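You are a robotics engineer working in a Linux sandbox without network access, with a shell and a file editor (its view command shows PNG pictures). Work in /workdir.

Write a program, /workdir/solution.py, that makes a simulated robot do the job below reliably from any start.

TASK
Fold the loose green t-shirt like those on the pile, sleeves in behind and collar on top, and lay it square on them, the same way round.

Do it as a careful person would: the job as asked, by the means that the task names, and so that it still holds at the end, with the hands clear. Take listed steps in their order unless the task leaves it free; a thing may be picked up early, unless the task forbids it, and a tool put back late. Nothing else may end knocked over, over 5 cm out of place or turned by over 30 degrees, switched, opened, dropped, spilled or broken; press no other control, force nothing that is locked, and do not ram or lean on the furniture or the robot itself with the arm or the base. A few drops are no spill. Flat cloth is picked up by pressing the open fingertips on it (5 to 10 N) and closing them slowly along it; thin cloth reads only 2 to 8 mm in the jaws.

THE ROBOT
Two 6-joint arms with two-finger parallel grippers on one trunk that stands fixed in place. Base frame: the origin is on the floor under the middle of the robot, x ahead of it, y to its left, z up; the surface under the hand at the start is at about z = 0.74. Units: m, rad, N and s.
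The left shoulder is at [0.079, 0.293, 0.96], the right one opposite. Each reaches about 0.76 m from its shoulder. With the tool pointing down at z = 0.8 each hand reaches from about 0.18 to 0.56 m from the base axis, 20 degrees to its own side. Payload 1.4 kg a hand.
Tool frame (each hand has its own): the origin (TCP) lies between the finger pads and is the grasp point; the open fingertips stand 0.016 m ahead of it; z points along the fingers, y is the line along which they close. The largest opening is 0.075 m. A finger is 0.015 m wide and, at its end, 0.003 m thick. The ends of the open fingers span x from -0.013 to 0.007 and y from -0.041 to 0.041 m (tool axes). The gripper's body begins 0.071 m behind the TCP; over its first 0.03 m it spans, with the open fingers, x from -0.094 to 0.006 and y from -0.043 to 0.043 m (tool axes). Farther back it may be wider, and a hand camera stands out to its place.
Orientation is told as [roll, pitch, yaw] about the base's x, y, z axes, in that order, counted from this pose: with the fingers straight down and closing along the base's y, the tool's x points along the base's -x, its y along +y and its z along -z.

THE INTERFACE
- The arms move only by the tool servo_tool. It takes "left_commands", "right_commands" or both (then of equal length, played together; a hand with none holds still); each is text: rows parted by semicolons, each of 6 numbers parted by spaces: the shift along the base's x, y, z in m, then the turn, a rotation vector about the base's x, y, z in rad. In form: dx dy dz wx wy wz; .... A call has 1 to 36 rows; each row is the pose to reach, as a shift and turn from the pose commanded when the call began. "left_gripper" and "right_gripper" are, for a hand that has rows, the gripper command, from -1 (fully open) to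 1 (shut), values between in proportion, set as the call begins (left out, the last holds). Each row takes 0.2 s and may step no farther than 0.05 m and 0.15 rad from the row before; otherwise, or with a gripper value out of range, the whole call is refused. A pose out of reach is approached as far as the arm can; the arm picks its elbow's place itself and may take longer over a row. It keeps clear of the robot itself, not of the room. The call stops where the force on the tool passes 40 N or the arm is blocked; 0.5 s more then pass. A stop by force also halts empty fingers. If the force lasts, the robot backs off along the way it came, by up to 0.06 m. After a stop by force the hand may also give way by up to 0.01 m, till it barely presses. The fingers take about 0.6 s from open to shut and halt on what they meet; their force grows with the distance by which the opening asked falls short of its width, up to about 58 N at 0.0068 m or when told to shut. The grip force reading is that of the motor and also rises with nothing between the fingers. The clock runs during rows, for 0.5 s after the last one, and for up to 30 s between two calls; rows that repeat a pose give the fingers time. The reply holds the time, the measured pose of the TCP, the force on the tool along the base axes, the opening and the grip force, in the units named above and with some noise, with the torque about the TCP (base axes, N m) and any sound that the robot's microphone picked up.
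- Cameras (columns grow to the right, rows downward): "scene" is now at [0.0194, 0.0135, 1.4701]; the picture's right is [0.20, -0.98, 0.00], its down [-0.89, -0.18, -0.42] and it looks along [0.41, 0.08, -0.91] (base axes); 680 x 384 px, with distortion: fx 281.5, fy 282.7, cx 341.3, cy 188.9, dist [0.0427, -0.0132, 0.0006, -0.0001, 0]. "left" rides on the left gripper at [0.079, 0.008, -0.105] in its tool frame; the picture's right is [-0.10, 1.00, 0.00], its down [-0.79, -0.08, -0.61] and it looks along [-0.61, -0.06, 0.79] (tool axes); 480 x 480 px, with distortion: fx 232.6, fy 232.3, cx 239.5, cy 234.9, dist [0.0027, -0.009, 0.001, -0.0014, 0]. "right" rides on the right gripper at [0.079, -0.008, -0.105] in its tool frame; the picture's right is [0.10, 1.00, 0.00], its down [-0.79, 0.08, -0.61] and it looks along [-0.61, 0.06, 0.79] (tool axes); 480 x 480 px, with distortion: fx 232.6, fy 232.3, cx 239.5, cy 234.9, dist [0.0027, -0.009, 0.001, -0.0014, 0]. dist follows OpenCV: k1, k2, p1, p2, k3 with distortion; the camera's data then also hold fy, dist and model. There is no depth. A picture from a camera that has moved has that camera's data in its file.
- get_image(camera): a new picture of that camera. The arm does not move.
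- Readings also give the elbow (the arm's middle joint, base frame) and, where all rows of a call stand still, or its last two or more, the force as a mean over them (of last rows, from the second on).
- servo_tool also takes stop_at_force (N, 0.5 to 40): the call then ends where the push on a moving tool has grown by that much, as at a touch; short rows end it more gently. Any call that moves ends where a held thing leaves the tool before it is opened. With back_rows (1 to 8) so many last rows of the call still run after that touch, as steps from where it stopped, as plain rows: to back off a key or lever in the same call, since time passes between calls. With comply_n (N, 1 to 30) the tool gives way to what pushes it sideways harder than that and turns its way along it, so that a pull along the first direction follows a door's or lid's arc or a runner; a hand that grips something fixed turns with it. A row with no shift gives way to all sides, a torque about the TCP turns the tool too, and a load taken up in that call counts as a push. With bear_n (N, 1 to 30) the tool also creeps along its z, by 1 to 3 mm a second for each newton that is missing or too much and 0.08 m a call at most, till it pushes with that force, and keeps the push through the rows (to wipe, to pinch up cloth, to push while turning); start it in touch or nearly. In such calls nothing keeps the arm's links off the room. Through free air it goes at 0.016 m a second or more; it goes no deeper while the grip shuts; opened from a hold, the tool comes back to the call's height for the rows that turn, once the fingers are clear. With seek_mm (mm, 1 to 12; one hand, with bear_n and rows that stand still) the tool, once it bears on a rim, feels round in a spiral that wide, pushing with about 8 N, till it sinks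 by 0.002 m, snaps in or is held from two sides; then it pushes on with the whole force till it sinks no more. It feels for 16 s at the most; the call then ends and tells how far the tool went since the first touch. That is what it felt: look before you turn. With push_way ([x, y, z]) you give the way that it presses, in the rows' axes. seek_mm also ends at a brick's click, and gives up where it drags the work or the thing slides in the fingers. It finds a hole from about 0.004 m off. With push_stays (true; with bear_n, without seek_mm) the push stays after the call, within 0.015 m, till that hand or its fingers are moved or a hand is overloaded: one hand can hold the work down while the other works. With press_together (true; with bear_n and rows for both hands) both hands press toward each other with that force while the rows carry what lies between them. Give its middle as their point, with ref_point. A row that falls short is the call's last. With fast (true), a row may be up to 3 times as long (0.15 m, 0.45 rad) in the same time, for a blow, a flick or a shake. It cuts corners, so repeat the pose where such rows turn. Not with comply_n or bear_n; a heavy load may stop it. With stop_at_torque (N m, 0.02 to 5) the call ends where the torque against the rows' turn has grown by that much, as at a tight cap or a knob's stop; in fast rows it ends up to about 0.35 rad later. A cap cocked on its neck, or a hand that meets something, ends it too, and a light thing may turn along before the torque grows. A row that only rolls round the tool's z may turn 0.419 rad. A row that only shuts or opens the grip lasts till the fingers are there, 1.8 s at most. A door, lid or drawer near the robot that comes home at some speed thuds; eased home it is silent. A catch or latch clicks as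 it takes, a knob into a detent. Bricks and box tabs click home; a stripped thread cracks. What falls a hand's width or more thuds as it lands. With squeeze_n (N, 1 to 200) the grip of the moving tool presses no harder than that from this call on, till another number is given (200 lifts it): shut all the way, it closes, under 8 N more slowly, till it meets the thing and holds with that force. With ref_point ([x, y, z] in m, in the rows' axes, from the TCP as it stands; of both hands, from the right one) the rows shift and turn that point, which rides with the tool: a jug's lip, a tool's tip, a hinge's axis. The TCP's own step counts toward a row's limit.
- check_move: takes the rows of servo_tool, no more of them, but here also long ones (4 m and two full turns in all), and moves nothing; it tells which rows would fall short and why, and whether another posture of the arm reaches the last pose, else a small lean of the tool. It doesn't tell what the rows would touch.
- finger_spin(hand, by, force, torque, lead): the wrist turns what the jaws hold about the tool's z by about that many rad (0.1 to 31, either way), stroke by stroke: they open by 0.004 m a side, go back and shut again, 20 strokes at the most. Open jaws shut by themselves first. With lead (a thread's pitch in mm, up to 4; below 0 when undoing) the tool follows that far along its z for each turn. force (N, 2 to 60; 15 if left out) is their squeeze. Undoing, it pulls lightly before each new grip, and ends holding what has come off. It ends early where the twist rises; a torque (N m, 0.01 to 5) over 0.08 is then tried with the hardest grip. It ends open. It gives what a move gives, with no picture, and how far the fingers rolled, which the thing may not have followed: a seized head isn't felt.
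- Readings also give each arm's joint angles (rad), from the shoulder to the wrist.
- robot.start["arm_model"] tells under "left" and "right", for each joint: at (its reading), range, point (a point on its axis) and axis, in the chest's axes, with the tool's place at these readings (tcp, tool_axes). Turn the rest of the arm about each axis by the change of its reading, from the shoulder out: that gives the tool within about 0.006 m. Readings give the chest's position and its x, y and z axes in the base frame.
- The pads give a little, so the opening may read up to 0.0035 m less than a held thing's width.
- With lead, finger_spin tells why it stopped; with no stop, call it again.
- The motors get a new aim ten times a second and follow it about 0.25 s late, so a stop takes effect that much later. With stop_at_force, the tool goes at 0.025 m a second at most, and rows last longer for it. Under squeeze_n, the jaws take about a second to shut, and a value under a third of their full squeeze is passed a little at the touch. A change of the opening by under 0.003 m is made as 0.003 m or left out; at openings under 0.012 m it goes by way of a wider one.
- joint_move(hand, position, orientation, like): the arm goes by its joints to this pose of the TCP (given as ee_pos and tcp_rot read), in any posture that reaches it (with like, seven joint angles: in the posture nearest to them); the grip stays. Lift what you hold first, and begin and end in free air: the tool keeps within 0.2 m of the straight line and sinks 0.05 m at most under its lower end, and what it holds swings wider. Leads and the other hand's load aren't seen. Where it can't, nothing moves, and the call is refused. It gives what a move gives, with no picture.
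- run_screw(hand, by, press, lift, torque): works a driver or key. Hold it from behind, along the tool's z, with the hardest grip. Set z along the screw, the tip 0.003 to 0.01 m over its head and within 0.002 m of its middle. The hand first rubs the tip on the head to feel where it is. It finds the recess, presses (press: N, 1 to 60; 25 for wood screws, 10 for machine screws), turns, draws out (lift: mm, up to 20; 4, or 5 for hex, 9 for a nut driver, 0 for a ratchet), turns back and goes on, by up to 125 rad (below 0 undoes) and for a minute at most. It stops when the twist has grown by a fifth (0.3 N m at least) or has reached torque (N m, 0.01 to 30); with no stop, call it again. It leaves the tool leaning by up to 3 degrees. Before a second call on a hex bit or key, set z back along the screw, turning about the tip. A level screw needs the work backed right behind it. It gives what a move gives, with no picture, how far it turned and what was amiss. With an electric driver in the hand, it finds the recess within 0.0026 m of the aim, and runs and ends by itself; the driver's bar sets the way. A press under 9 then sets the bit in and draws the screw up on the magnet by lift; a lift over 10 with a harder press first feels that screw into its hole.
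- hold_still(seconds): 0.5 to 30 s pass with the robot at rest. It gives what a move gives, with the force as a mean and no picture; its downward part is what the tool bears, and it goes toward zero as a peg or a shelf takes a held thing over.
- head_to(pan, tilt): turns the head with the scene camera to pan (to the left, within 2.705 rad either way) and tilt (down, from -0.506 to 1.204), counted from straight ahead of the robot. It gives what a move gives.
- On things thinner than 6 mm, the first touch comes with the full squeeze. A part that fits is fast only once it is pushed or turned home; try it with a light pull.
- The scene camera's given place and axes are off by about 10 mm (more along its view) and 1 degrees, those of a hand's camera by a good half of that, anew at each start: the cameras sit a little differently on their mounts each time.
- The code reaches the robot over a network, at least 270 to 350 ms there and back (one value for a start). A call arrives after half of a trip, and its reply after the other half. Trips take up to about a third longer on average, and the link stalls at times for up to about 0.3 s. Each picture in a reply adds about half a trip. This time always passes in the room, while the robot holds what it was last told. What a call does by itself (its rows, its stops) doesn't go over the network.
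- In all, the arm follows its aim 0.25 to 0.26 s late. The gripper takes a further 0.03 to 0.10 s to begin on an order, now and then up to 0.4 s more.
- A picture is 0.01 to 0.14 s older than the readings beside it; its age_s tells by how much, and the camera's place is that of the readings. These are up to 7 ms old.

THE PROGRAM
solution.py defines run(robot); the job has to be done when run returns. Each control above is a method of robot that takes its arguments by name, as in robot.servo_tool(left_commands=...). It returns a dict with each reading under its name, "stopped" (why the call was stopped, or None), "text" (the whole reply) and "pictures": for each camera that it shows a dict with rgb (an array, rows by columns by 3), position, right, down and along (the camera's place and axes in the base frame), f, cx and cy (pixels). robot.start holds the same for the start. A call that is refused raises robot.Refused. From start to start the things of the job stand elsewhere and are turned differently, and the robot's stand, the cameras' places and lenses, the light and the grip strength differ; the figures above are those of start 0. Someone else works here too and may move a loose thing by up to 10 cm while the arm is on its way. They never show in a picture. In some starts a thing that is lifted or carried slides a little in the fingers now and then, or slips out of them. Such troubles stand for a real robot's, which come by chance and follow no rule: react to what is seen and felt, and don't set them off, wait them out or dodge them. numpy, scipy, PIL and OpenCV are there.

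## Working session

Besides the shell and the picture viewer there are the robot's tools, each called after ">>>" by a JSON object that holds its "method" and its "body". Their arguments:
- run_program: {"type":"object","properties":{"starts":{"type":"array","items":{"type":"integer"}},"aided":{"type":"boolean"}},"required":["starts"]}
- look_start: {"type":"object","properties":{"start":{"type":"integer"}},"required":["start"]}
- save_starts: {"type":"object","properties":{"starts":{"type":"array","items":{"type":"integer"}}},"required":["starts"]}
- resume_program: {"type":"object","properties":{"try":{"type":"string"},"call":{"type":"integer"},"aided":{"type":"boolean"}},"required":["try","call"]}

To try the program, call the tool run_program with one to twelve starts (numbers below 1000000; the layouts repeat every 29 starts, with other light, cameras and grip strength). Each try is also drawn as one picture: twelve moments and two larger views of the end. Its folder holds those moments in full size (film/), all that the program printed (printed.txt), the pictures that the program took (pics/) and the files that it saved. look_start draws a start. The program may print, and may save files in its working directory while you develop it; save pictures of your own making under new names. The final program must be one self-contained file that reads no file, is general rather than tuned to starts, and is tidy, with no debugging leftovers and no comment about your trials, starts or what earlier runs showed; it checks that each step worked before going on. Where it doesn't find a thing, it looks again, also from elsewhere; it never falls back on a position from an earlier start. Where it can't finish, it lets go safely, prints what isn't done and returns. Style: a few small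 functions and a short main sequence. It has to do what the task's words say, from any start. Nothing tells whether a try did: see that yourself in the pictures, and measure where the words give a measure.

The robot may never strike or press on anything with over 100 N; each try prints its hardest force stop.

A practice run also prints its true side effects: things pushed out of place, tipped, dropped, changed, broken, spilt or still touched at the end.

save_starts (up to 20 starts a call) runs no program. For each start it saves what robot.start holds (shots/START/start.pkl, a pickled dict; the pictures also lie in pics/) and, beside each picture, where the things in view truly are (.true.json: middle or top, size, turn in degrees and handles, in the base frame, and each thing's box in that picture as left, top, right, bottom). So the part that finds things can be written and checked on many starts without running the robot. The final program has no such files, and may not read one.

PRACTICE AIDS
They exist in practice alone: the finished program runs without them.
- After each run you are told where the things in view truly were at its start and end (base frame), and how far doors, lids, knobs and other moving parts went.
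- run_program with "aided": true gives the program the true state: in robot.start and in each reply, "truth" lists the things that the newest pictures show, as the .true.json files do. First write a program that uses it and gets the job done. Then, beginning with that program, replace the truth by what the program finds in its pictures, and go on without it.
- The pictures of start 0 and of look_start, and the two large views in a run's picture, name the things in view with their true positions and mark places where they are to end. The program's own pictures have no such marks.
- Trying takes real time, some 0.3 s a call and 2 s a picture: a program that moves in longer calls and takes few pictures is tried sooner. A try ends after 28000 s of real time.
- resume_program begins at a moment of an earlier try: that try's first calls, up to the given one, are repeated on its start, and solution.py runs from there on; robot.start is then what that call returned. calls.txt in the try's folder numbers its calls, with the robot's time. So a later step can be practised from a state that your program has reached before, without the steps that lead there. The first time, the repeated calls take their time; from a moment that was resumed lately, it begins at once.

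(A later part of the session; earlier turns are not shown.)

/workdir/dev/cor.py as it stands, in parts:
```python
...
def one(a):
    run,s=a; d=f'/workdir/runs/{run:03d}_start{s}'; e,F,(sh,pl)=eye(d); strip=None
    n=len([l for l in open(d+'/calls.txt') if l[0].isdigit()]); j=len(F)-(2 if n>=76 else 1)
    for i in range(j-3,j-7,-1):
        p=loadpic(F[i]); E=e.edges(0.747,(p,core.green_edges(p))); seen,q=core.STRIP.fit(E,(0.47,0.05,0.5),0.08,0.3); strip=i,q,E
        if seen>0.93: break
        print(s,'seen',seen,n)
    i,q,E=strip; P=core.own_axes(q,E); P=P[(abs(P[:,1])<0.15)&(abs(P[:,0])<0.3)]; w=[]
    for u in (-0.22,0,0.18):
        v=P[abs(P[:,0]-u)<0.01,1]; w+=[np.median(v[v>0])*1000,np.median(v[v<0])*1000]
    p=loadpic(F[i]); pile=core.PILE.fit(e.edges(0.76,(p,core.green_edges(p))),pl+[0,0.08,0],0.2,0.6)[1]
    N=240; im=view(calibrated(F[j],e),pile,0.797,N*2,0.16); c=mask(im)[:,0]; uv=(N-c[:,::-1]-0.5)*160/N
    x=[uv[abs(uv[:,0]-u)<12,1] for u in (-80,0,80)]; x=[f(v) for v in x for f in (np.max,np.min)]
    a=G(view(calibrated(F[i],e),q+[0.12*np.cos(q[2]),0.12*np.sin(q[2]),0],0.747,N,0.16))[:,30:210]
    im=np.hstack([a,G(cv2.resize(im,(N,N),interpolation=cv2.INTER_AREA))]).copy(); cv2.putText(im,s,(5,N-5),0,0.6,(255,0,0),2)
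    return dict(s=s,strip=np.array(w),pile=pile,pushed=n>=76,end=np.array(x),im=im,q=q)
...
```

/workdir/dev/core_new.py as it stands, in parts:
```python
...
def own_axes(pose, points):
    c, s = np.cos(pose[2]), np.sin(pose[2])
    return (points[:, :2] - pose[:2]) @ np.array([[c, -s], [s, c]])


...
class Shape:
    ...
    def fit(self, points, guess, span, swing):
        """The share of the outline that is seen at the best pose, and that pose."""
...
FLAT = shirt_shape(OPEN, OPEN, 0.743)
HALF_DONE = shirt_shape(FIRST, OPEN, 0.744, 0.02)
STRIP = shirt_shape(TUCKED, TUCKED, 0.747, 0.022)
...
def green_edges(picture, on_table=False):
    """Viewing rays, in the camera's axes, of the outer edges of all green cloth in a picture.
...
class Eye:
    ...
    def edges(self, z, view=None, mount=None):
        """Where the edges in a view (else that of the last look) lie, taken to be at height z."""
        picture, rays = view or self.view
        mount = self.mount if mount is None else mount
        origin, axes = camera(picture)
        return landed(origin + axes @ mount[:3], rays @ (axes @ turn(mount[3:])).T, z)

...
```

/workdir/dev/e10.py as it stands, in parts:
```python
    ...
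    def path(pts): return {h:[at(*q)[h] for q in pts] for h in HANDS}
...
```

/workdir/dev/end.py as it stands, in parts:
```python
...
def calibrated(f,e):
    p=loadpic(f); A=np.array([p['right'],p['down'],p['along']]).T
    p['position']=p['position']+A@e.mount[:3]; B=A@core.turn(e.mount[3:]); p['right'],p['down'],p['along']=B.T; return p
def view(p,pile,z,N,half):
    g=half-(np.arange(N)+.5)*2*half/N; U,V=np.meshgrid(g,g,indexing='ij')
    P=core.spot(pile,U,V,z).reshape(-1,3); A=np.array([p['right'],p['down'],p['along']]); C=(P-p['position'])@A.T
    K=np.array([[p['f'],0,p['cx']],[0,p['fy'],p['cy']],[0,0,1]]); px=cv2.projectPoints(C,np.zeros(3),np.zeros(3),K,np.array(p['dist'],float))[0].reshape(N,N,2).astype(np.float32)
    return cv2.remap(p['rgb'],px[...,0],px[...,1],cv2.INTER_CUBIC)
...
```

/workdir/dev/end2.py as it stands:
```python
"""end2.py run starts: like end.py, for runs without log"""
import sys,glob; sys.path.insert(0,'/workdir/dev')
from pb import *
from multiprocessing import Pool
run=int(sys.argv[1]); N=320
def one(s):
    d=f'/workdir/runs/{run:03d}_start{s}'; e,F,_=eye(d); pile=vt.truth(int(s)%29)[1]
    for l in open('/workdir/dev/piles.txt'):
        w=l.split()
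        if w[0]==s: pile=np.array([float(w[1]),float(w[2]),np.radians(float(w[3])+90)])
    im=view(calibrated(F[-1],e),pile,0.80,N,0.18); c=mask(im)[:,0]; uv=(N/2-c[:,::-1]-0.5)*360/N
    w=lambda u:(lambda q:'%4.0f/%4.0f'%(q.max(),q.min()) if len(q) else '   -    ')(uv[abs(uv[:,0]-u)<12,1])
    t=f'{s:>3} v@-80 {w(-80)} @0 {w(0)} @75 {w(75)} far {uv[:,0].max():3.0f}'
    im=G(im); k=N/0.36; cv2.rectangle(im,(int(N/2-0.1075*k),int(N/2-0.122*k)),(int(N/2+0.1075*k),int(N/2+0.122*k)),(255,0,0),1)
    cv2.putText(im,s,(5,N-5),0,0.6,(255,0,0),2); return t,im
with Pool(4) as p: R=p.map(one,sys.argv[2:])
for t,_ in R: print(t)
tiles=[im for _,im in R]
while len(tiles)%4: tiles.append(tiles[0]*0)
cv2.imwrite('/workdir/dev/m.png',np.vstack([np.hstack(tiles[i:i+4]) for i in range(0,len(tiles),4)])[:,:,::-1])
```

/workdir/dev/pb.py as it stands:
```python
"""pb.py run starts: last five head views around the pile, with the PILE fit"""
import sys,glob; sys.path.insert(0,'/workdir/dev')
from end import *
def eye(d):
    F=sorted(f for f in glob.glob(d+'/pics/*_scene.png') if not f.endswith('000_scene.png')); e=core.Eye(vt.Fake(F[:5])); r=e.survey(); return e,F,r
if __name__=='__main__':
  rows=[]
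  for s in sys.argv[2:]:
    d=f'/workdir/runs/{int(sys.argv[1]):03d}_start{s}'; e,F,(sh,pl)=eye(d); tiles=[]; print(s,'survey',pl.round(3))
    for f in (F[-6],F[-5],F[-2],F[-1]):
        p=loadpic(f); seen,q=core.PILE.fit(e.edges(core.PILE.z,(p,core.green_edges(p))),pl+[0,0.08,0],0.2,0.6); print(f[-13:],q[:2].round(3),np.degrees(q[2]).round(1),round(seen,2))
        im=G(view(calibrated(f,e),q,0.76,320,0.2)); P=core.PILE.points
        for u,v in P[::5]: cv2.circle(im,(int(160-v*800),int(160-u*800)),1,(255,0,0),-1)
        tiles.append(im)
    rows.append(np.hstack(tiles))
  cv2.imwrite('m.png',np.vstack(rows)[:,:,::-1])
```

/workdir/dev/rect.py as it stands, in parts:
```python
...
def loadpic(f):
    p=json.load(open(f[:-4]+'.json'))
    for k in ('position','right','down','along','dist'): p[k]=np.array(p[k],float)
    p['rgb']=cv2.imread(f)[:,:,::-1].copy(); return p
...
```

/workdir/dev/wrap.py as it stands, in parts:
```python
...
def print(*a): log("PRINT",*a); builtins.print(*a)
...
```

>>> {"method": "run_program", "body": {"starts": [207,209,211,216,217,219,221,222,226,227,228,231]}}

```text
start 207: the program ran to its end; ended at 224 s after 80 calls; force stops 0; side effects: none; picture: runs/064_start207/film.png
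truly, at the start (base frame, m): green t-shirt middle [0.513, -0.018, 0.742], its own corners (two of the hem, then the upper outer ends) [[0.248, 0.156, 0.742], [0.259, -0.208, 0.743], [0.648, -0.288, 0.743], [0.631, 0.26, 0.743]], the middle of its top edge [0.737, -0.011, 0.742], 100% lying open; folded green t-shirt middle [0.427, -0.472, 0.771], turned -69.0 degrees; folded green t-shirt middle [0.419, -0.469, 0.75], turned -71.0 degrees
truly, at the end (base frame, m): green t-shirt middle [0.441, -0.475, 0.797], its own corners (two of the hem, then the upper outer ends) [[0.513, -0.381, 0.786], [0.536, -0.478, 0.797], [0.493, -0.433, 0.817], [0.488, -0.489, 0.792]], the middle of its top edge [0.544, -0.433, 0.783], 27% lying open; folded green t-shirt middle [0.44, -0.472, 0.771], turned -72.0 degrees; folded green t-shirt middle [0.433, -0.474, 0.75], turned -74.0 degrees

start 209: the program ran to its end; ended at 216 s after 79 calls; force stops 0; side effects: none; picture: runs/064_start209/film.png
truly, at the start (base frame, m): green t-shirt middle [0.486, 0.037, 0.742], its own corners (two of the hem, then the upper outer ends) [[0.193, 0.158, 0.742], [0.272, -0.198, 0.743], [0.669, -0.203, 0.743], [0.55, 0.332, 0.743]], the middle of its top edge [0.704, 0.086, 0.742], 100% lying open; folded green t-shirt middle [0.365, -0.396, 0.771], turned -60.0 degrees; folded green t-shirt middle [0.357, -0.394, 0.75], turned -63.0 degrees
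truly, at the end (base frame, m): green t-shirt middle [0.372, -0.39, 0.799], its own corners (two of the hem, then the upper outer ends) [[0.408, -0.287, 0.786], [0.464, -0.381, 0.787], [0.397, -0.31, 0.806], [0.424, -0.379, 0.795]], the middle of its top edge [0.465, -0.307, 0.783], 27% lying open; folded green t-shirt middle [0.38, -0.394, 0.771], turned -61.0 degrees; folded green t-shirt middle [0.373, -0.396, 0.75], turned -63.0 degrees

start 211: the program ran to its end; ended at 217 s after 80 calls; force stops 0; side effects: none; picture: runs/064_start211/film.png
truly, at the start (base frame, m): green t-shirt middle [0.469, 0.054, 0.742], its own corners (two of the hem, then the upper outer ends) [[0.215, 0.243, 0.742], [0.204, -0.121, 0.743], [0.588, -0.224, 0.743], [0.604, 0.324, 0.743]], the middle of its top edge [0.693, 0.047, 0.742], 100% lying open; folded green t-shirt middle [0.398, -0.412, 0.771], turned -60.0 degrees; folded green t-shirt middle [0.39, -0.41, 0.75], turned -63.0 degrees
truly, at the end (base frame, m): green t-shirt middle [0.417, -0.406, 0.798], its own corners (two of the hem, then the upper outer ends) [[0.484, -0.342, 0.794], [0.526, -0.405, 0.786], [0.457, -0.35, 0.806], [0.459, -0.406, 0.797]], the middle of its top edge [0.52, -0.348, 0.783], 28% lying open; folded green t-shirt middle [0.424, -0.403, 0.771], turned -61.0 degrees; folded green t-shirt middle [0.416, -0.405, 0.75], turned -62.0 degrees

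start 216: the program ran to its end; ended at 213 s after 79 calls; force stops 0; side effects: none; picture: runs/064_start216/film.png
truly, at the start (base frame, m): green t-shirt middle [0.475, -0.047, 0.742], its own corners (two of the hem, then the upper outer ends) [[0.182, 0.076, 0.742], [0.26, -0.281, 0.743], [0.657, -0.288, 0.743], [0.54, 0.248, 0.743]], the middle of its top edge [0.694, 0.0, 0.742], 100% lying open; folded green t-shirt middle [0.288, -0.448, 0.771], turned -90.0 degrees; folded green t-shirt middle [0.282, -0.443, 0.75], turned -93.0 degrees
truly, at the end (base frame, m): green t-shirt middle [0.315, -0.453, 0.799], its own corners (two of the hem, then the upper outer ends) [[0.408, -0.436, 0.785], [0.402, -0.489, 0.79], [0.37, -0.427, 0.797], [0.357, -0.463, 0.803]], the middle of its top edge [0.44, -0.454, 0.781], 28% lying open; folded green t-shirt middle [0.321, -0.452, 0.771], turned -91.0 degrees; folded green t-shirt middle [0.314, -0.449, 0.75], turned -94.0 degrees

start 217: the program ran to its end; ended at 228 s after 81 calls; force stops 0; side effects: none; picture: runs/064_start217/film.png
truly, at the start (base frame, m): green t-shirt middle [0.47, -0.07, 0.742], its own corners (two of the hem, then the upper outer ends) [[0.201, 0.099, 0.742], [0.22, -0.265, 0.743], [0.61, -0.337, 0.743], [0.583, 0.211, 0.743]], the middle of its top edge [0.694, -0.058, 0.742], 100% lying open; folded green t-shirt middle [0.36, -0.545, 0.771], turned -101.0 degrees; folded green t-shirt middle [0.355, -0.538, 0.75], turned -104.0 degrees
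truly, at the end (base frame, m): green t-shirt middle [0.342, -0.545, 0.797], its own corners (two of the hem, then the upper outer ends) [[0.444, -0.517, 0.795], [0.435, -0.597, 0.794], [0.412, -0.518, 0.81], [0.408, -0.556, 0.796]], the middle of its top edge [0.462, -0.575, 0.783], 28% lying open; folded green t-shirt middle [0.347, -0.546, 0.771], turned -101.0 degrees; folded green t-shirt middle [0.342, -0.543, 0.75], turned -103.0 degrees

start 219: the program ran to its end; ended at 213 s after 79 calls; force stops 0; side effects: none; picture: runs/064_start219/film.png
truly, at the start (base frame, m): green t-shirt middle [0.504, 0.1, 0.742], its own corners (two of the hem, then the upper outer ends) [[0.222, 0.245, 0.742], [0.272, -0.116, 0.743], [0.667, -0.154, 0.743], [0.592, 0.389, 0.743]], the middle of its top edge [0.726, 0.131, 0.742], 100% lying open; folded green t-shirt middle [0.424, -0.391, 0.771], turned -99.0 degrees; folded green t-shirt middle [0.419, -0.385, 0.75], turned -101.0 degrees
truly, at the end (base frame, m): green t-shirt middle [0.405, -0.384, 0.798], its own corners (two of the hem, then the upper outer ends) [[0.503, -0.337, 0.806], [0.487, -0.409, 0.793], [0.46, -0.347, 0.816], [0.446, -0.404, 0.792]], the middle of its top edge [0.521, -0.392, 0.783], 26% lying open; folded green t-shirt middle [0.411, -0.392, 0.771], turned -99.0 degrees; folded green t-shirt middle [0.406, -0.388, 0.75], turned -101.0 degrees

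start 221: the program ran to its end; ended at 212 s after 80 calls; force stops 0; side effects: none; picture: runs/064_start221/film.png
truly, at the start (base frame, m): green t-shirt middle [0.457, 0.045, 0.742], its own corners (two of the hem, then the upper outer ends) [[0.193, 0.221, 0.742], [0.202, -0.144, 0.743], [0.591, -0.226, 0.743], [0.577, 0.323, 0.743]], the middle of its top edge [0.681, 0.051, 0.742], 100% lying open; folded green t-shirt middle [0.295, -0.428, 0.771], turned -68.0 degrees; folded green t-shirt middle [0.287, -0.425, 0.75], turned -71.0 degrees
truly, at the end (base frame, m): green t-shirt middle [0.318, -0.435, 0.799], its own corners (two of the hem, then the upper outer ends) [[0.393, -0.387, 0.805], [0.41, -0.428, 0.793], [0.369, -0.389, 0.811], [0.343, -0.431, 0.793]], the middle of its top edge [0.423, -0.406, 0.783], 27% lying open; folded green t-shirt middle [0.316, -0.432, 0.771], turned -71.0 degrees; folded green t-shirt middle [0.308, -0.432, 0.75], turned -73.0 degrees

start 222: the program ran to its end; ended at 217 s after 80 calls; force stops 0; side effects: none; picture: runs/064_start222/film.png
truly, at the start (base frame, m): green t-shirt middle [0.456, 0.066, 0.742], its own corners (two of the hem, then the upper outer ends) [[0.189, 0.238, 0.742], [0.204, -0.127, 0.743], [0.594, -0.203, 0.743], [0.571, 0.346, 0.743]], the middle of its top edge [0.68, 0.075, 0.742], 100% lying open; folded green t-shirt middle [0.378, -0.414, 0.771], turned -111.0 degrees; folded green t-shirt middle [0.374, -0.406, 0.75], turned -114.0 degrees
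truly, at the end (base frame, m): green t-shirt middle [0.368, -0.411, 0.798], its own corners (two of the hem, then the upper outer ends) [[0.463, -0.428, 0.789], [0.46, -0.485, 0.785], [0.428, -0.387, 0.809], [0.412, -0.42, 0.795]], the middle of its top edge [0.47, -0.472, 0.783], 27% lying open; folded green t-shirt middle [0.371, -0.413, 0.771], turned -111.0 degrees; folded green t-shirt middle [0.367, -0.408, 0.75], turned -113.0 degrees

start 226: the program ran to its end; ended at 218 s after 80 calls; force stops 0; side effects: none; picture: runs/064_start226/film.png
truly, at the start (base frame, m): green t-shirt middle [0.516, 0.067, 0.742], its own corners (two of the hem, then the upper outer ends) [[0.235, 0.215, 0.742], [0.282, -0.147, 0.743], [0.677, -0.189, 0.743], [0.607, 0.355, 0.743]], the middle of its top edge [0.738, 0.095, 0.742], 100% lying open; folded green t-shirt middle [0.46, -0.434, 0.771], turned -80.0 degrees; folded green t-shirt middle [0.453, -0.43, 0.75], turned -83.0 degrees
truly, at the end (base frame, m): green t-shirt middle [0.452, -0.437, 0.797], its own corners (two of the hem, then the upper outer ends) [[0.542, -0.403, 0.796], [0.529, -0.424, 0.805], [0.52, -0.391, 0.805], [0.476, -0.429, 0.806]], the middle of its top edge [0.566, -0.405, 0.783], 28% lying open; folded green t-shirt middle [0.458, -0.435, 0.771], turned -81.0 degrees; folded green t-shirt middle [0.453, -0.438, 0.75], turned -82.0 degrees

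start 227: the program ran to its end; ended at 181 s after 67 calls; force stops 0; side effects: none; picture: runs/064_start227/film.png
truly, at the start (base frame, m): green t-shirt middle [0.495, 0.101, 0.742], its own corners (two of the hem, then the upper outer ends) [[0.215, 0.25, 0.742], [0.259, -0.112, 0.743], [0.654, -0.156, 0.743], [0.587, 0.389, 0.743]], the middle of its top edge [0.717, 0.128, 0.742], 100% lying open; folded green t-shirt middle [0.411, -0.358, 0.771], turned -91.0 degrees; folded green t-shirt middle [0.405, -0.352, 0.75], turned -94.0 degrees
truly, at the end (base frame, m): green t-shirt middle [0.41, -0.354, 0.798], its own corners (two of the hem, then the upper outer ends) [[0.513, -0.314, 0.789], [0.491, -0.357, 0.8], [0.473, -0.32, 0.814], [0.474, -0.359, 0.806]], the middle of its top edge [0.529, -0.363, 0.781], 28% lying open; folded green t-shirt middle [0.411, -0.358, 0.771], turned -92.0 degrees; folded green t-shirt middle [0.405, -0.352, 0.75], turned -94.0 degrees

start 228: the program ran to its end; ended at 184 s after 67 calls; force stops 0; side effects: none; picture: runs/064_start228/film.png
truly, at the start (base frame, m): green t-shirt middle [0.448, 0.076, 0.742], its own corners (two of the hem, then the upper outer ends) [[0.176, 0.24, 0.742], [0.202, -0.124, 0.743], [0.594, -0.188, 0.743], [0.555, 0.359, 0.743]], the middle of its top edge [0.671, 0.092, 0.742], 100% lying open; folded green t-shirt middle [0.317, -0.402, 0.771], turned -95.0 degrees; folded green t-shirt middle [0.312, -0.395, 0.75], turned -98.0 degrees
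truly, at the end (base frame, m): green t-shirt middle [0.318, -0.406, 0.797], its own corners (two of the hem, then the upper outer ends) [[0.407, -0.386, 0.811], [0.409, -0.426, 0.794], [0.368, -0.384, 0.804], [0.375, -0.406, 0.813]], the middle of its top edge [0.428, -0.448, 0.791], 26% lying open; folded green t-shirt middle [0.317, -0.401, 0.771], turned -95.0 degrees; folded green t-shirt middle [0.312, -0.395, 0.75], turned -98.0 degrees

start 231: the program ran to its end; ended at 216 s after 80 calls; force stops 0; side effects: none; picture: runs/064_start231/film.png
truly, at the start (base frame, m): green t-shirt middle [0.455, 0.061, 0.742], its own corners (two of the hem, then the upper outer ends) [[0.183, 0.225, 0.742], [0.209, -0.138, 0.743], [0.601, -0.204, 0.743], [0.562, 0.344, 0.743]], the middle of its top edge [0.679, 0.077, 0.742], 100% lying open; folded green t-shirt middle [0.405, -0.43, 0.771], turned -69.0 degrees; folded green t-shirt middle [0.397, -0.427, 0.75], turned -71.0 degrees
truly, at the end (base frame, m): green t-shirt middle [0.423, -0.434, 0.797], its own corners (two of the hem, then the upper outer ends) [[0.505, -0.391, 0.793], [0.487, -0.407, 0.794], [0.474, -0.376, 0.803], [0.474, -0.438, 0.801]], the middle of its top edge [0.545, -0.387, 0.779], 28% lying open; folded green t-shirt middle [0.429, -0.428, 0.771], turned -69.0 degrees; folded green t-shirt middle [0.421, -0.429, 0.75], turned -71.0 degrees
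```

```bash
cd /workdir && cat >> dev/piles.txt <<E
207 0.44 -0.472 -72
209 0.38 -0.394 -61
211 0.424 -0.403 -61
216 0.321 -0.452 -91
217 0.347 -0.546 -101
219 0.411 -0.392 -99
221 0.316 -0.432 -71
222 0.371 -0.413 -111
226 0.458 -0.435 -81
231 0.429 -0.428 -69
E
sed -i 's/^A=\[.*$/A=[(int(a.split(":")[0]),d.split("start")[1]) for a in sys.argv[1:] for d in sorted(glob.glob(f"\/workdir\/runs\/{int(a):03d}_*"))]/' dev/cor.py
python3 dev/cor.py 64 && cp dev/cor.pkl dev/cor_064.pkl; python3 dev/end2.py 64 207 209 211 216 217 219 221 222 226 227 228 231
```

```text
219 P strip [ 99 -99  93 -92  94 -94] pile 0.422 -0.301   -8 end [ 108 -102  110  -96  114  -94] 209
221 P strip [  96 -100   99  -98   98 -102] pile 0.303 -0.330    4 end [ 114 -106  118 -108  110 -104] 215
231 P strip [ 93 -99  95 -93  94 -94] pile 0.402 -0.325    7 end [ 114 -109  116 -103  112 -104] 216
226 P strip [ 90 -92  94 -95  97 -98] pile 0.441 -0.294   -3 end [ 105 -100  112 -102  116 -104] 219
228   strip [ 92 -96  98 -94  95 -98] pile 0.316 -0.402   -5 end [ 117 -102  119 -106  112 -109] 221
222 P strip [ 96 -99  95 -91  93 -97] pile 0.387 -0.321   -9 end [ 108  -98  110 -104  115 -106] 221
207 P strip [ 97 -96  93 -94  98 -99] pile 0.398 -0.309    5 end [ 111  -92  114 -103  112 -111] 223
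216 P strip [ 92 -96  94 -93  96 -98] pile 0.317 -0.361   -1 end [ 114  -98  117 -110  113 -112] 225
209 P strip [ 91 -90  85 -86  86 -89] pile 0.353 -0.334   20 end [118 -96 120 -98 136 -90] 226
217 P strip [ 96 -96  95 -94  98 -98] pile 0.361 -0.346   -7 end [ 111 -101  114 -104  122 -106] 228
227   strip [ 98 -99  92 -90  92 -95] pile 0.413 -0.357   -1 end [ 116 -105  118 -100  124 -108] 231
211 P strip [  99 -102   97  -96   97  -97] pile 0.391 -0.331   17 end [ 118 -104  121 -112  116 -118] 235
207 v@-80  125/ -96 @0  128/-106 @75  124/-113 far 120
209 v@-80  124/ -95 @0  127/ -95 @75  143/ -88 far 124
211 v@-80  125/-106 @0  130/-113 @75  134/-119 far 120
216 v@-80  120/ -98 @0  123/-110 @75  118/-111 far 115
217 v@-80  121/-106 @0  124/-104 @75  125/-102 far 111
219 v@-80  115/-101 @0  119/ -92 @75  121/ -89 far 116
221 v@-80  123/-109 @0  127/-107 @75  132/-106 far 125
222 v@-80  111/ -95 @0  113/-100 @75  118/-101 far 114
226 v@-80  118/-101 @0  123/ -98 @75  124/ -98 far 116
227 v@-80  118/-102 @0  120/ -96 @75  125/-104 far 122
228 v@-80  118/-100 @0  120/-104 @75  113/-107 far 118
231 v@-80  125/-115 @0  128/-102 @75  128/ -98 far 128
```

View /workdir/dev/m.png

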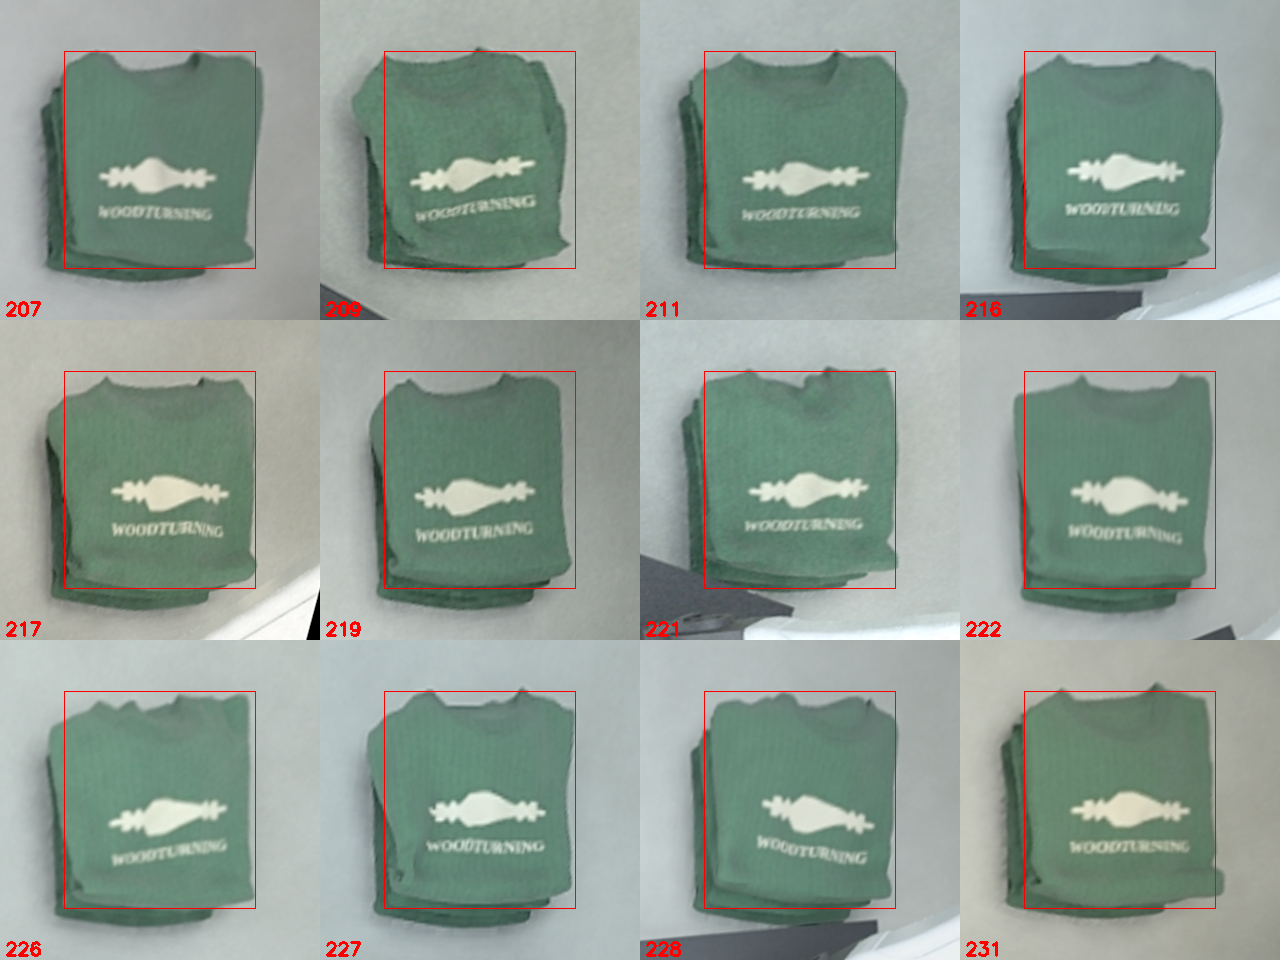

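```bash
cd /workdir && python3 dev/cmp.py 64:207,209,211,216,217,219,221,222,226,227,228,231
```

```text
207 [194 189 192 192 197] [194 189 187 189 197]
209 [176 171 170 175 179] [181 172 171 173 176]
211 [206 197 197 196 197] [201 192 193 194 194]
216 [191 191 189 188 194] [188 186 187 186 194]
217 [194 190 193 191 194] [191 187 189 189 196]
219 [199 192 187 185 189] [198 190 185 183 188]
221 [196 197 200 199 202] [195 194 197 196 200]
222 [199 195 189 191 190] [195 192 185 189 190]
226 [181 186 192 193 195] [182 184 188 188 196]
227 [199 193 185 186 188] [196 189 183 184 187]
228 [192 193 196 192 194] [188 190 191 190 194]
231 [191 187 191 194 192] [192 185 189 191 189]
```

View /workdir/dev/m.png

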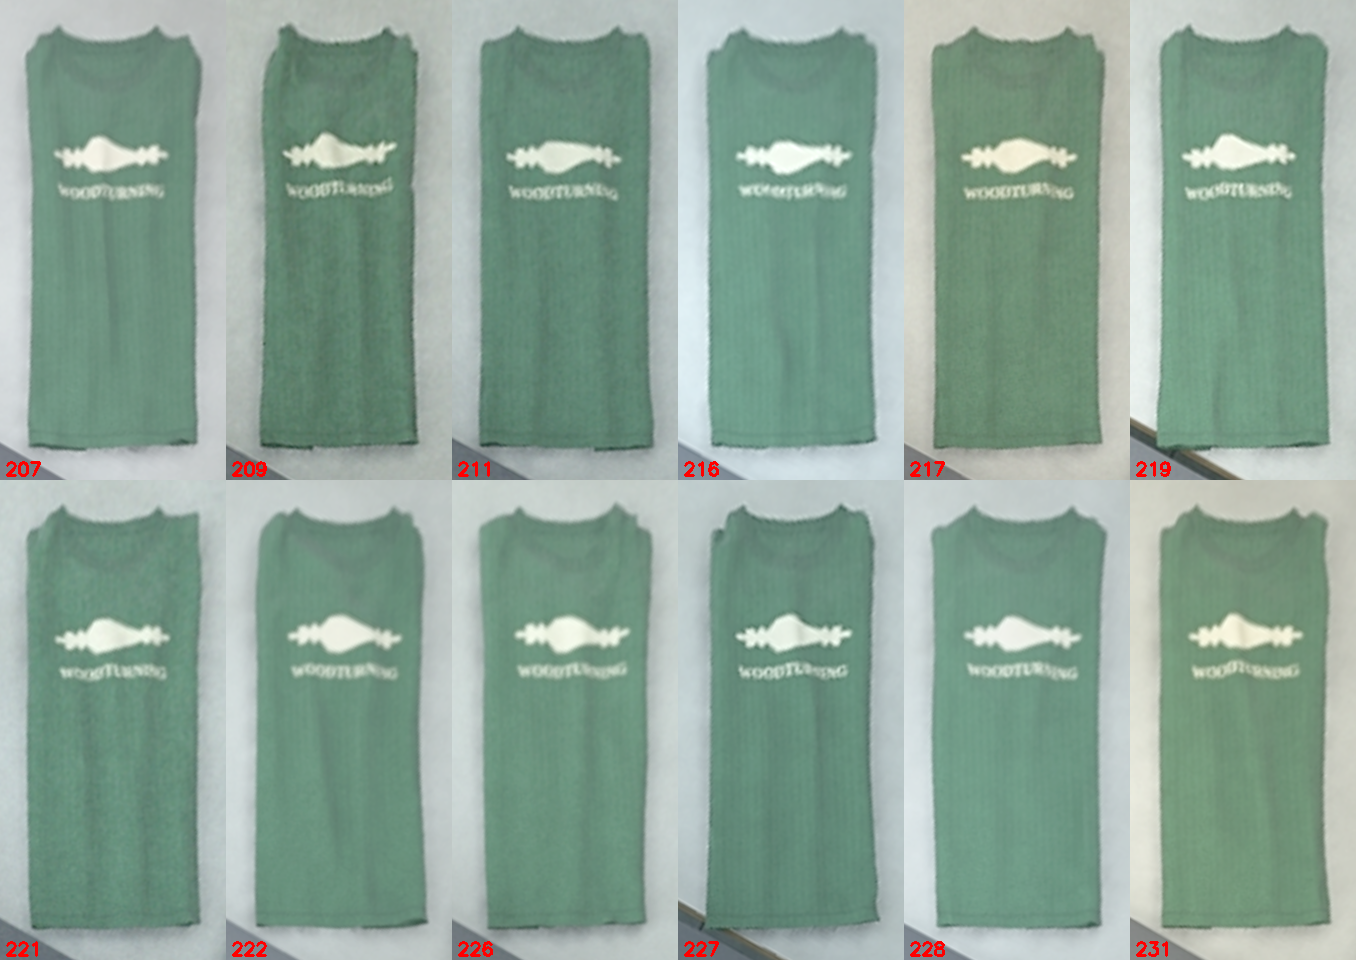

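```bash
cd /workdir && cat > dev/hd2.py <<'E'
"""hd2.py run:starts: flat, half-done and strip states of unaided runs, each in the flat shirt's last pose"""
import sys,glob,pickle; sys.path.insert(0,'/workdir/dev')
from pb import *
from multiprocessing import Pool
def one(a):
    run,s=a; d=f'/workdir/runs/{run:03d}_start{s}'; e,F,_=eye(d); S={}
    for f in F[5:13]:
        p=loadpic(f); r=core.green_edges(p); fits={n:getattr(core,n).fit(e.edges(getattr(core,n).z,(p,r)),(0.46,0.15,1.5),0.1,0.3) for n in ('FLAT','HALF_DONE','STRIP')}
        n=max(fits,key=lambda n:fits[n][0])
        if fits[n][0]>0.9 and n not in S: S[n]=(f,fits[n][1],e.edges(0.745,(p,r)),fits[n][0])
    T=[]; txt=s
    for n in ('FLAT','HALF_DONE','STRIP'):
        if n not in S: T.append(np.zeros((240,240,3),np.uint8)); continue
        f,q,E,seen=S[n]; P=core.own_axes(q,E); P=P[(abs(P[:,1])<0.3)&(abs(P[:,0])<0.3)]; txt+=' | %.3f %.3f %3.0f'%(q[0],q[1],np.degrees(q[2]))
        if n!='FLAT':
            for u in (-0.22,0,0.18):
                v=P[abs(P[:,0]-u)<0.01,1]; txt+=' %3.0f/%4.0f'%(np.median(v[v>0])*1000,np.median(v[v<0])*1000)
        T.append(G(view(calibrated(f,e),q,0.745,240,0.3)))
    im=np.hstack(T).copy(); cv2.putText(im,s,(5,235),0,0.6,(255,0,0),2); return txt,im
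A=[(int(a.split(':')[0]),s) for a in sys.argv[1:] for s in a.split(':')[1].split(',')]
with Pool(4) as p: R=p.map(one,A)
for t,_ in R: print(t)
tiles=[im for _,im in R]
while len(tiles)%2: tiles.append(tiles[0]*0)
cv2.imwrite('/workdir/dev/m.png',np.vstack([np.hstack(tiles[i:i+2]) for i in range(0,len(tiles),2)])[:,:,::-1])
E
python3 dev/hd2.py 64:209,211,228,227 53:172 60:195; python3 dev/mkres3.py 064_start209 064_start228; head -c 500 dev/states3.py
```

```text
209 | 0.477 0.136  84 | 0.429 0.140  85  89/-178  83/-175  83/-197 | 0.449 0.140  84  87/ -90  82/ -88  90/ -90
211 | 0.481 0.137  85 | 0.433 0.142  86  88/-177  79/-172  86/-194 | 0.455 0.146  84 100/-106  98/-100  98/-100
228 | 0.476 0.133  85 | 0.425 0.142  86  83/-181  88/-178  85/-196 | 0.444 0.140  86  94/ -99  99/ -98  96/ -99
227 | 0.477 0.136  85 | 0.431 0.143  86  93/-183  86/-177  84/-198 | 0.454 0.142  85  99/-101  92/ -94  93/ -96
172 | 0.480 0.136  85 | 0.430 0.142  85  90/-181  85/-175  85/-197 | 0.455 0.143  83  93/ -98  87/ -93  92/ -89
195 | 0.476 0.159  85 | 0.426 0.163  86  88/-180  83/-174  85/-194 | 0.453 0.164  83  94/-100  85/ -89  91/ -88
064_start209 last call ['79', '216.1'] pictures at ['47', '49', '54', '59', '61', '63', '69', '73', '79']
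064_start228 last call ['67', '183.5'] pictures at ['29', '37', '39', '47', '49', '54', '56', '62', '66']
STATES={'064_start209': (265.8, [-0.01656, -0.0161, 0.00848, 0.01678, -0.00012, -0.11994], [0.00472, -0.00944, -0.00383, -0.00249, -0.00439, 0.01485], [0.3639, -0.3946, 0.5218]), '064_start228': (306.7, [0.02072, -0.02731, 0.01879, -0.00969, -0.00656, -0.04685], [-0.00861, 0.00678, -0.00774, 0.00456, -0.00991, -0.00173], [0.3164, -0.4018, -0.0941])}
def restore(robot):
    arms,eye=Arms(robot),Eye(robot); arms.state.update(robot.hold_still(seconds=0.5)); f=eye.look()[0]["f"]
    name=min(STATES,
```

View /workdir/dev/m.png

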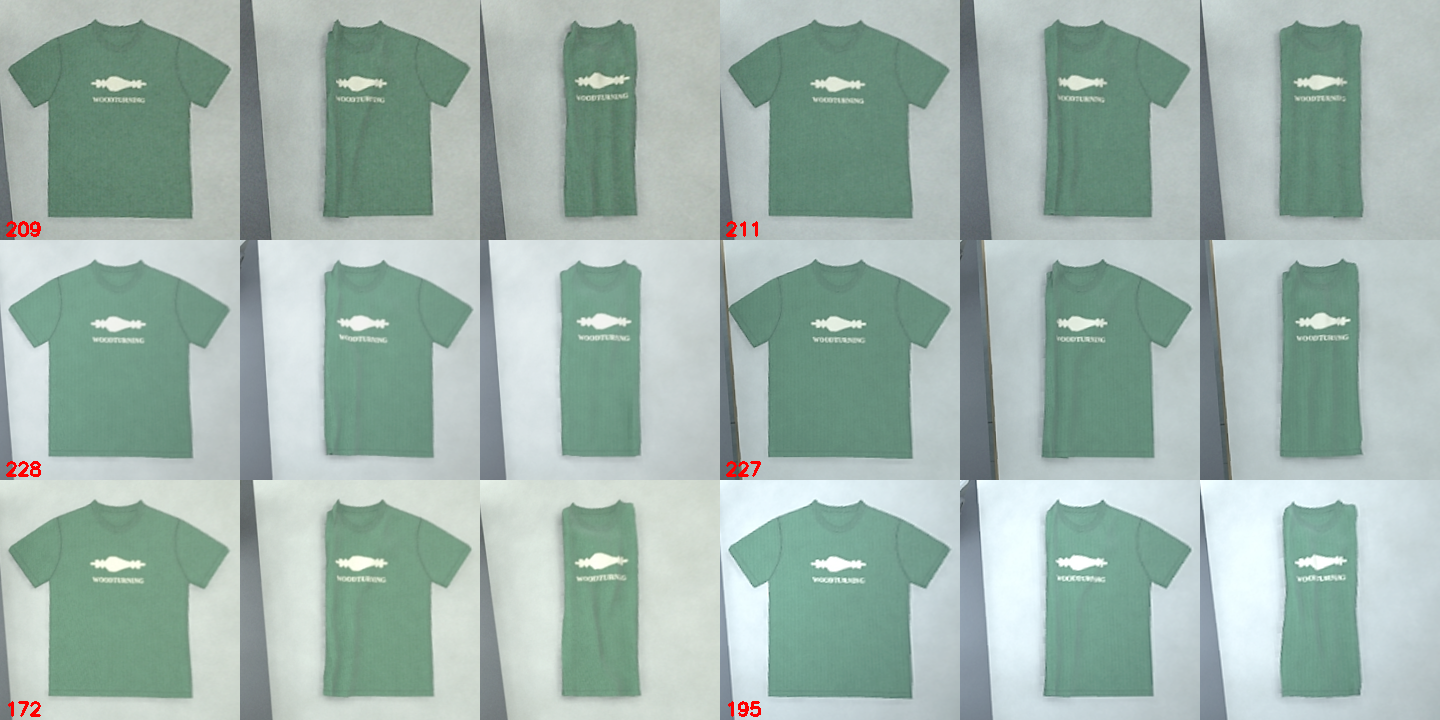

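>>> {"method": "run_program", "body": {"starts": [205,206,208,210,212,213,214,215,218,220,223,224]}}

```text
start 205: the program ran to its end; ended at 200 s after 67 calls; force stops 0; side effects: none; picture: runs/065_start205/film.png
truly, at the start (base frame, m): green t-shirt middle [0.479, 0.177, 0.742], its own corners (two of the hem, then the upper outer ends) [[0.191, 0.311, 0.742], [0.255, -0.048, 0.743], [0.652, -0.071, 0.743], [0.556, 0.469, 0.743]], the middle of its top edge [0.699, 0.216, 0.742], 100% lying open; folded green t-shirt middle [0.428, -0.303, 0.771], turned -77.0 degrees; folded green t-shirt middle [0.421, -0.299, 0.75], turned -79.0 degrees
truly, at the end (base frame, m): green t-shirt middle [0.424, -0.304, 0.798], its own corners (two of the hem, then the upper outer ends) [[0.52, -0.262, 0.788], [0.516, -0.299, 0.801], [0.478, -0.251, 0.806], [0.481, -0.319, 0.809]], the middle of its top edge [0.535, -0.267, 0.783], 26% lying open; folded green t-shirt middle [0.428, -0.303, 0.771], turned -77.0 degrees; folded green t-shirt middle [0.421, -0.299, 0.75], turned -79.0 degrees

start 206: the program ran to its end; ended at 178 s after 67 calls; force stops 0; side effects: none; picture: runs/065_start206/film.png
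truly, at the start (base frame, m): green t-shirt middle [0.448, 0.156, 0.742], its own corners (two of the hem, then the upper outer ends) [[0.181, 0.327, 0.742], [0.197, -0.037, 0.743], [0.587, -0.112, 0.743], [0.563, 0.436, 0.743]], the middle of its top edge [0.672, 0.166, 0.742], 100% lying open; folded green t-shirt middle [0.418, -0.345, 0.771], turned -89.0 degrees; folded green t-shirt middle [0.412, -0.339, 0.75], turned -91.0 degrees
truly, at the end (base frame, m): green t-shirt middle [0.412, -0.342, 0.795], its own corners (two of the hem, then the upper outer ends) [[0.513, -0.32, 0.791], [0.528, -0.373, 0.789], [0.464, -0.302, 0.799], [0.429, -0.337, 0.801]], the middle of its top edge [0.527, -0.34, 0.792], 27% lying open; folded green t-shirt middle [0.418, -0.345, 0.771], turned -89.0 degrees; folded green t-shirt middle [0.412, -0.339, 0.75], turned -91.0 degrees

start 208: the program ran to its end; ended at 192 s after 68 calls; force stops 0; side effects: none; picture: runs/065_start208/film.png
truly, at the start (base frame, m): green t-shirt middle [0.555, 0.172, 0.742], its own corners (two of the hem, then the upper outer ends) [[0.329, 0.395, 0.742], [0.269, 0.036, 0.743], [0.634, -0.119, 0.743], [0.726, 0.422, 0.743]], the middle of its top edge [0.776, 0.135, 0.742], 100% lying open; folded green t-shirt middle [0.416, -0.337, 0.771], turned -77.0 degrees; folded green t-shirt middle [0.409, -0.333, 0.75], turned -80.0 degrees
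truly, at the end (base frame, m): green t-shirt middle [0.407, -0.336, 0.798], its own corners (two of the hem, then the upper outer ends) [[0.472, -0.23, 0.802], [0.495, -0.334, 0.79], [0.467, -0.283, 0.801], [0.439, -0.315, 0.808]], the middle of its top edge [0.523, -0.299, 0.783], 27% lying open; folded green t-shirt middle [0.416, -0.337, 0.771], turned -77.0 degrees; folded green t-shirt middle [0.409, -0.333, 0.75], turned -80.0 degrees

start 210: the program ran to its end; ended at 181 s after 67 calls; force stops 0; side effects: none; picture: runs/065_start210/film.png
truly, at the start (base frame, m): green t-shirt middle [0.555, 0.085, 0.742], its own corners (two of the hem, then the upper outer ends) [[0.284, 0.251, 0.742], [0.307, -0.113, 0.743], [0.699, -0.181, 0.743], [0.664, 0.367, 0.743]], the middle of its top edge [0.779, 0.099, 0.742], 100% lying open; folded green t-shirt middle [0.423, -0.335, 0.771], turned -77.0 degrees; folded green t-shirt middle [0.416, -0.331, 0.75], turned -80.0 degrees
truly, at the end (base frame, m): green t-shirt middle [0.419, -0.341, 0.797], its own corners (two of the hem, then the upper outer ends) [[0.514, -0.288, 0.793], [0.519, -0.355, 0.801], [0.458, -0.272, 0.805], [0.468, -0.343, 0.803]], the middle of its top edge [0.539, -0.33, 0.784], 27% lying open; folded green t-shirt middle [0.423, -0.335, 0.771], turned -77.0 degrees; folded green t-shirt middle [0.416, -0.331, 0.75], turned -80.0 degrees

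start 212: the program ran to its end; ended at 193 s after 70 calls; force stops 0; side effects: none; picture: runs/065_start212/film.png
truly, at the start (base frame, m): green t-shirt middle [0.465, 0.067, 0.742], its own corners (two of the hem, then the upper outer ends) [[0.187, 0.22, 0.742], [0.227, -0.143, 0.743], [0.621, -0.192, 0.743], [0.561, 0.353, 0.743]], the middle of its top edge [0.688, 0.091, 0.742], 100% lying open; folded green t-shirt middle [0.316, -0.299, 0.771], turned -95.0 degrees; folded green t-shirt middle [0.311, -0.293, 0.75], turned -97.0 degrees
truly, at the end (base frame, m): green t-shirt middle [0.313, -0.293, 0.798], its own corners (two of the hem, then the upper outer ends) [[0.416, -0.248, 0.789], [0.389, -0.388, 0.792], [0.382, -0.262, 0.804], [0.361, -0.314, 0.788]], the middle of its top edge [0.431, -0.292, 0.783], 27% lying open; folded green t-shirt middle [0.316, -0.299, 0.771], turned -95.0 degrees; folded green t-shirt middle [0.31, -0.293, 0.75], turned -97.0 degrees

start 213: the program ran to its end; ended at 186 s after 67 calls; force stops 0; side effects: none; picture: runs/065_start213/film.png
truly, at the start (base frame, m): green t-shirt middle [0.493, 0.094, 0.742], its own corners (two of the hem, then the upper outer ends) [[0.205, 0.229, 0.742], [0.269, -0.131, 0.743], [0.666, -0.154, 0.743], [0.57, 0.387, 0.743]], the middle of its top edge [0.713, 0.134, 0.742], 100% lying open; folded green t-shirt middle [0.402, -0.302, 0.771], turned -84.0 degrees; folded green t-shirt middle [0.396, -0.297, 0.75], turned -87.0 degrees
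truly, at the end (base frame, m): green t-shirt middle [0.395, -0.298, 0.797], its own corners (two of the hem, then the upper outer ends) [[0.484, -0.245, 0.788], [0.494, -0.336, 0.796], [0.445, -0.255, 0.808], [0.454, -0.308, 0.787]], the middle of its top edge [0.519, -0.283, 0.782], 27% lying open; folded green t-shirt middle [0.402, -0.302, 0.771], turned -85.0 degrees; folded green t-shirt middle [0.396, -0.297, 0.75], turned -87.0 degrees

start 214: the program ran to its end; ended at 211 s after 79 calls; force stops 0; side effects: none; picture: runs/065_start214/film.png
truly, at the start (base frame, m): green t-shirt middle [0.487, 0.067, 0.742], its own corners (two of the hem, then the upper outer ends) [[0.212, 0.225, 0.742], [0.245, -0.138, 0.743], [0.638, -0.195, 0.742], [0.588, 0.352, 0.743]], the middle of its top edge [0.71, 0.087, 0.742], 100% lying open; folded green t-shirt middle [0.329, -0.374, 0.771], turned -56.0 degrees; folded green t-shirt middle [0.321, -0.373, 0.75], turned -58.0 degrees
truly, at the end (base frame, m): green t-shirt middle [0.358, -0.37, 0.797], its own corners (two of the hem, then the upper outer ends) [[0.425, -0.29, 0.784], [0.459, -0.359, 0.797], [0.388, -0.313, 0.81], [0.402, -0.371, 0.788]], the middle of its top edge [0.461, -0.321, 0.783], 27% lying open; folded green t-shirt middle [0.359, -0.366, 0.771], turned -63.0 degrees; folded green t-shirt middle [0.351, -0.368, 0.75], turned -65.0 degrees

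start 215: the program ran to its end; ended at 184 s after 67 calls; force stops 0; side effects: none; picture: runs/065_start215/film.png
truly, at the start (base frame, m): green t-shirt middle [0.519, 0.158, 0.742], its own corners (two of the hem, then the upper outer ends) [[0.236, 0.302, 0.742], [0.288, -0.059, 0.743], [0.684, -0.096, 0.743], [0.605, 0.448, 0.743]], the middle of its top edge [0.741, 0.19, 0.742], 100% lying open; folded green t-shirt middle [0.464, -0.288, 0.771], turned -107.0 degrees; folded green t-shirt middle [0.46, -0.281, 0.75], turned -109.0 degrees
truly, at the end (base frame, m): green t-shirt middle [0.457, -0.292, 0.797], its own corners (two of the hem, then the upper outer ends) [[0.558, -0.295, 0.79], [0.546, -0.346, 0.789], [0.523, -0.289, 0.806], [0.49, -0.307, 0.79]], the middle of its top edge [0.572, -0.333, 0.783], 28% lying open; folded green t-shirt middle [0.464, -0.288, 0.771], turned -107.0 degrees

start 218: the program ran to its end; ended at 195 s after 69 calls; force stops 0; side effects: none; picture: runs/065_start218/film.png
truly, at the start (base frame, m): green t-shirt middle [0.502, 0.075, 0.742], its own corners (two of the hem, then the upper outer ends) [[0.227, 0.232, 0.742], [0.26, -0.131, 0.743], [0.654, -0.187, 0.743], [0.603, 0.36, 0.743]], the middle of its top edge [0.725, 0.095, 0.742], 100% lying open; folded green t-shirt middle [0.395, -0.311, 0.771], turned -107.0 degrees; folded green t-shirt middle [0.391, -0.304, 0.75], turned -110.0 degrees
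truly, at the end (base frame, m): green t-shirt middle [0.383, -0.309, 0.797], its own corners (two of the hem, then the upper outer ends) [[0.478, -0.325, 0.792], [0.463, -0.346, 0.791], [0.458, -0.277, 0.808], [0.443, -0.319, 0.8]], the middle of its top edge [0.5, -0.353, 0.783], 27% lying open; folded green t-shirt middle [0.394, -0.311, 0.771], turned -107.0 degrees; folded green t-shirt middle [0.39, -0.304, 0.75], turned -110.0 degrees

start 220: the program ran to its end; ended at 179 s after 68 calls; force stops 0; side effects: none; picture: runs/065_start220/film.png
truly, at the start (base frame, m): green t-shirt middle [0.551, 0.081, 0.742], its own corners (two of the hem, then the upper outer ends) [[0.27, 0.229, 0.742], [0.317, -0.133, 0.743], [0.712, -0.175, 0.743], [0.642, 0.369, 0.743]], the middle of its top edge [0.773, 0.109, 0.742], 100% lying open; folded green t-shirt middle [0.4, -0.306, 0.771], turned -97.0 degrees; folded green t-shirt middle [0.395, -0.3, 0.75], turned -100.0 degrees
truly, at the end (base frame, m): green t-shirt middle [0.395, -0.303, 0.797], its own corners (two of the hem, then the upper outer ends) [[0.504, -0.254, 0.796], [0.49, -0.333, 0.791], [0.44, -0.294, 0.817], [0.439, -0.308, 0.797]], the middle of its top edge [0.51, -0.327, 0.783], 27% lying open; folded green t-shirt middle [0.4, -0.306, 0.771], turned -97.0 degrees; folded green t-shirt middle [0.395, -0.3, 0.75], turned -100.0 degrees

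start 223: the program ran to its end; ended at 208 s after 79 calls; force stops 0; side effects: none; picture: runs/065_start223/film.png
truly, at the start (base frame, m): green t-shirt middle [0.472, 0.137, 0.742], its own corners (two of the hem, then the upper outer ends) [[0.187, 0.277, 0.742], [0.244, -0.083, 0.743], [0.64, -0.114, 0.743], [0.554, 0.428, 0.743]], the middle of its top edge [0.693, 0.172, 0.742], 100% lying open; folded green t-shirt middle [0.472, -0.346, 0.771], turned -94.0 degrees; folded green t-shirt middle [0.467, -0.339, 0.75], turned -97.0 degrees
truly, at the end (base frame, m): green t-shirt middle [0.449, -0.348, 0.797], its own corners (two of the hem, then the upper outer ends) [[0.562, -0.343, 0.787], [0.543, -0.387, 0.788], [0.5, -0.304, 0.795], [0.492, -0.37, 0.786]], the middle of its top edge [0.562, -0.357, 0.786], 26% lying open; folded green t-shirt middle [0.454, -0.351, 0.771], turned -95.0 degrees; folded green t-shirt middle [0.448, -0.347, 0.75], turned -97.0 degrees

start 224: the program ran to its end; ended at 180 s after 67 calls; force stops 0; side effects: none; picture: runs/065_start224/film.png
truly, at the start (base frame, m): green t-shirt middle [0.471, 0.13, 0.742], its own corners (two of the hem, then the upper outer ends) [[0.181, 0.259, 0.742], [0.251, -0.099, 0.743], [0.648, -0.115, 0.743], [0.543, 0.423, 0.743]], the middle of its top edge [0.691, 0.172, 0.742], 100% lying open; folded green t-shirt middle [0.309, -0.29, 0.771], turned -81.0 degrees; folded green t-shirt middle [0.302, -0.285, 0.75], turned -83.0 degrees
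truly, at the end (base frame, m): green t-shirt middle [0.301, -0.292, 0.798], its own corners (two of the hem, then the upper outer ends) [[0.338, -0.196, 0.801], [0.389, -0.327, 0.797], [0.364, -0.247, 0.808], [0.357, -0.301, 0.793]], the middle of its top edge [0.419, -0.285, 0.783], 28% lying open; folded green t-shirt middle [0.309, -0.29, 0.771], turned -81.0 degrees; folded green t-shirt middle [0.302, -0.285, 0.75], turned -83.0 degrees
```

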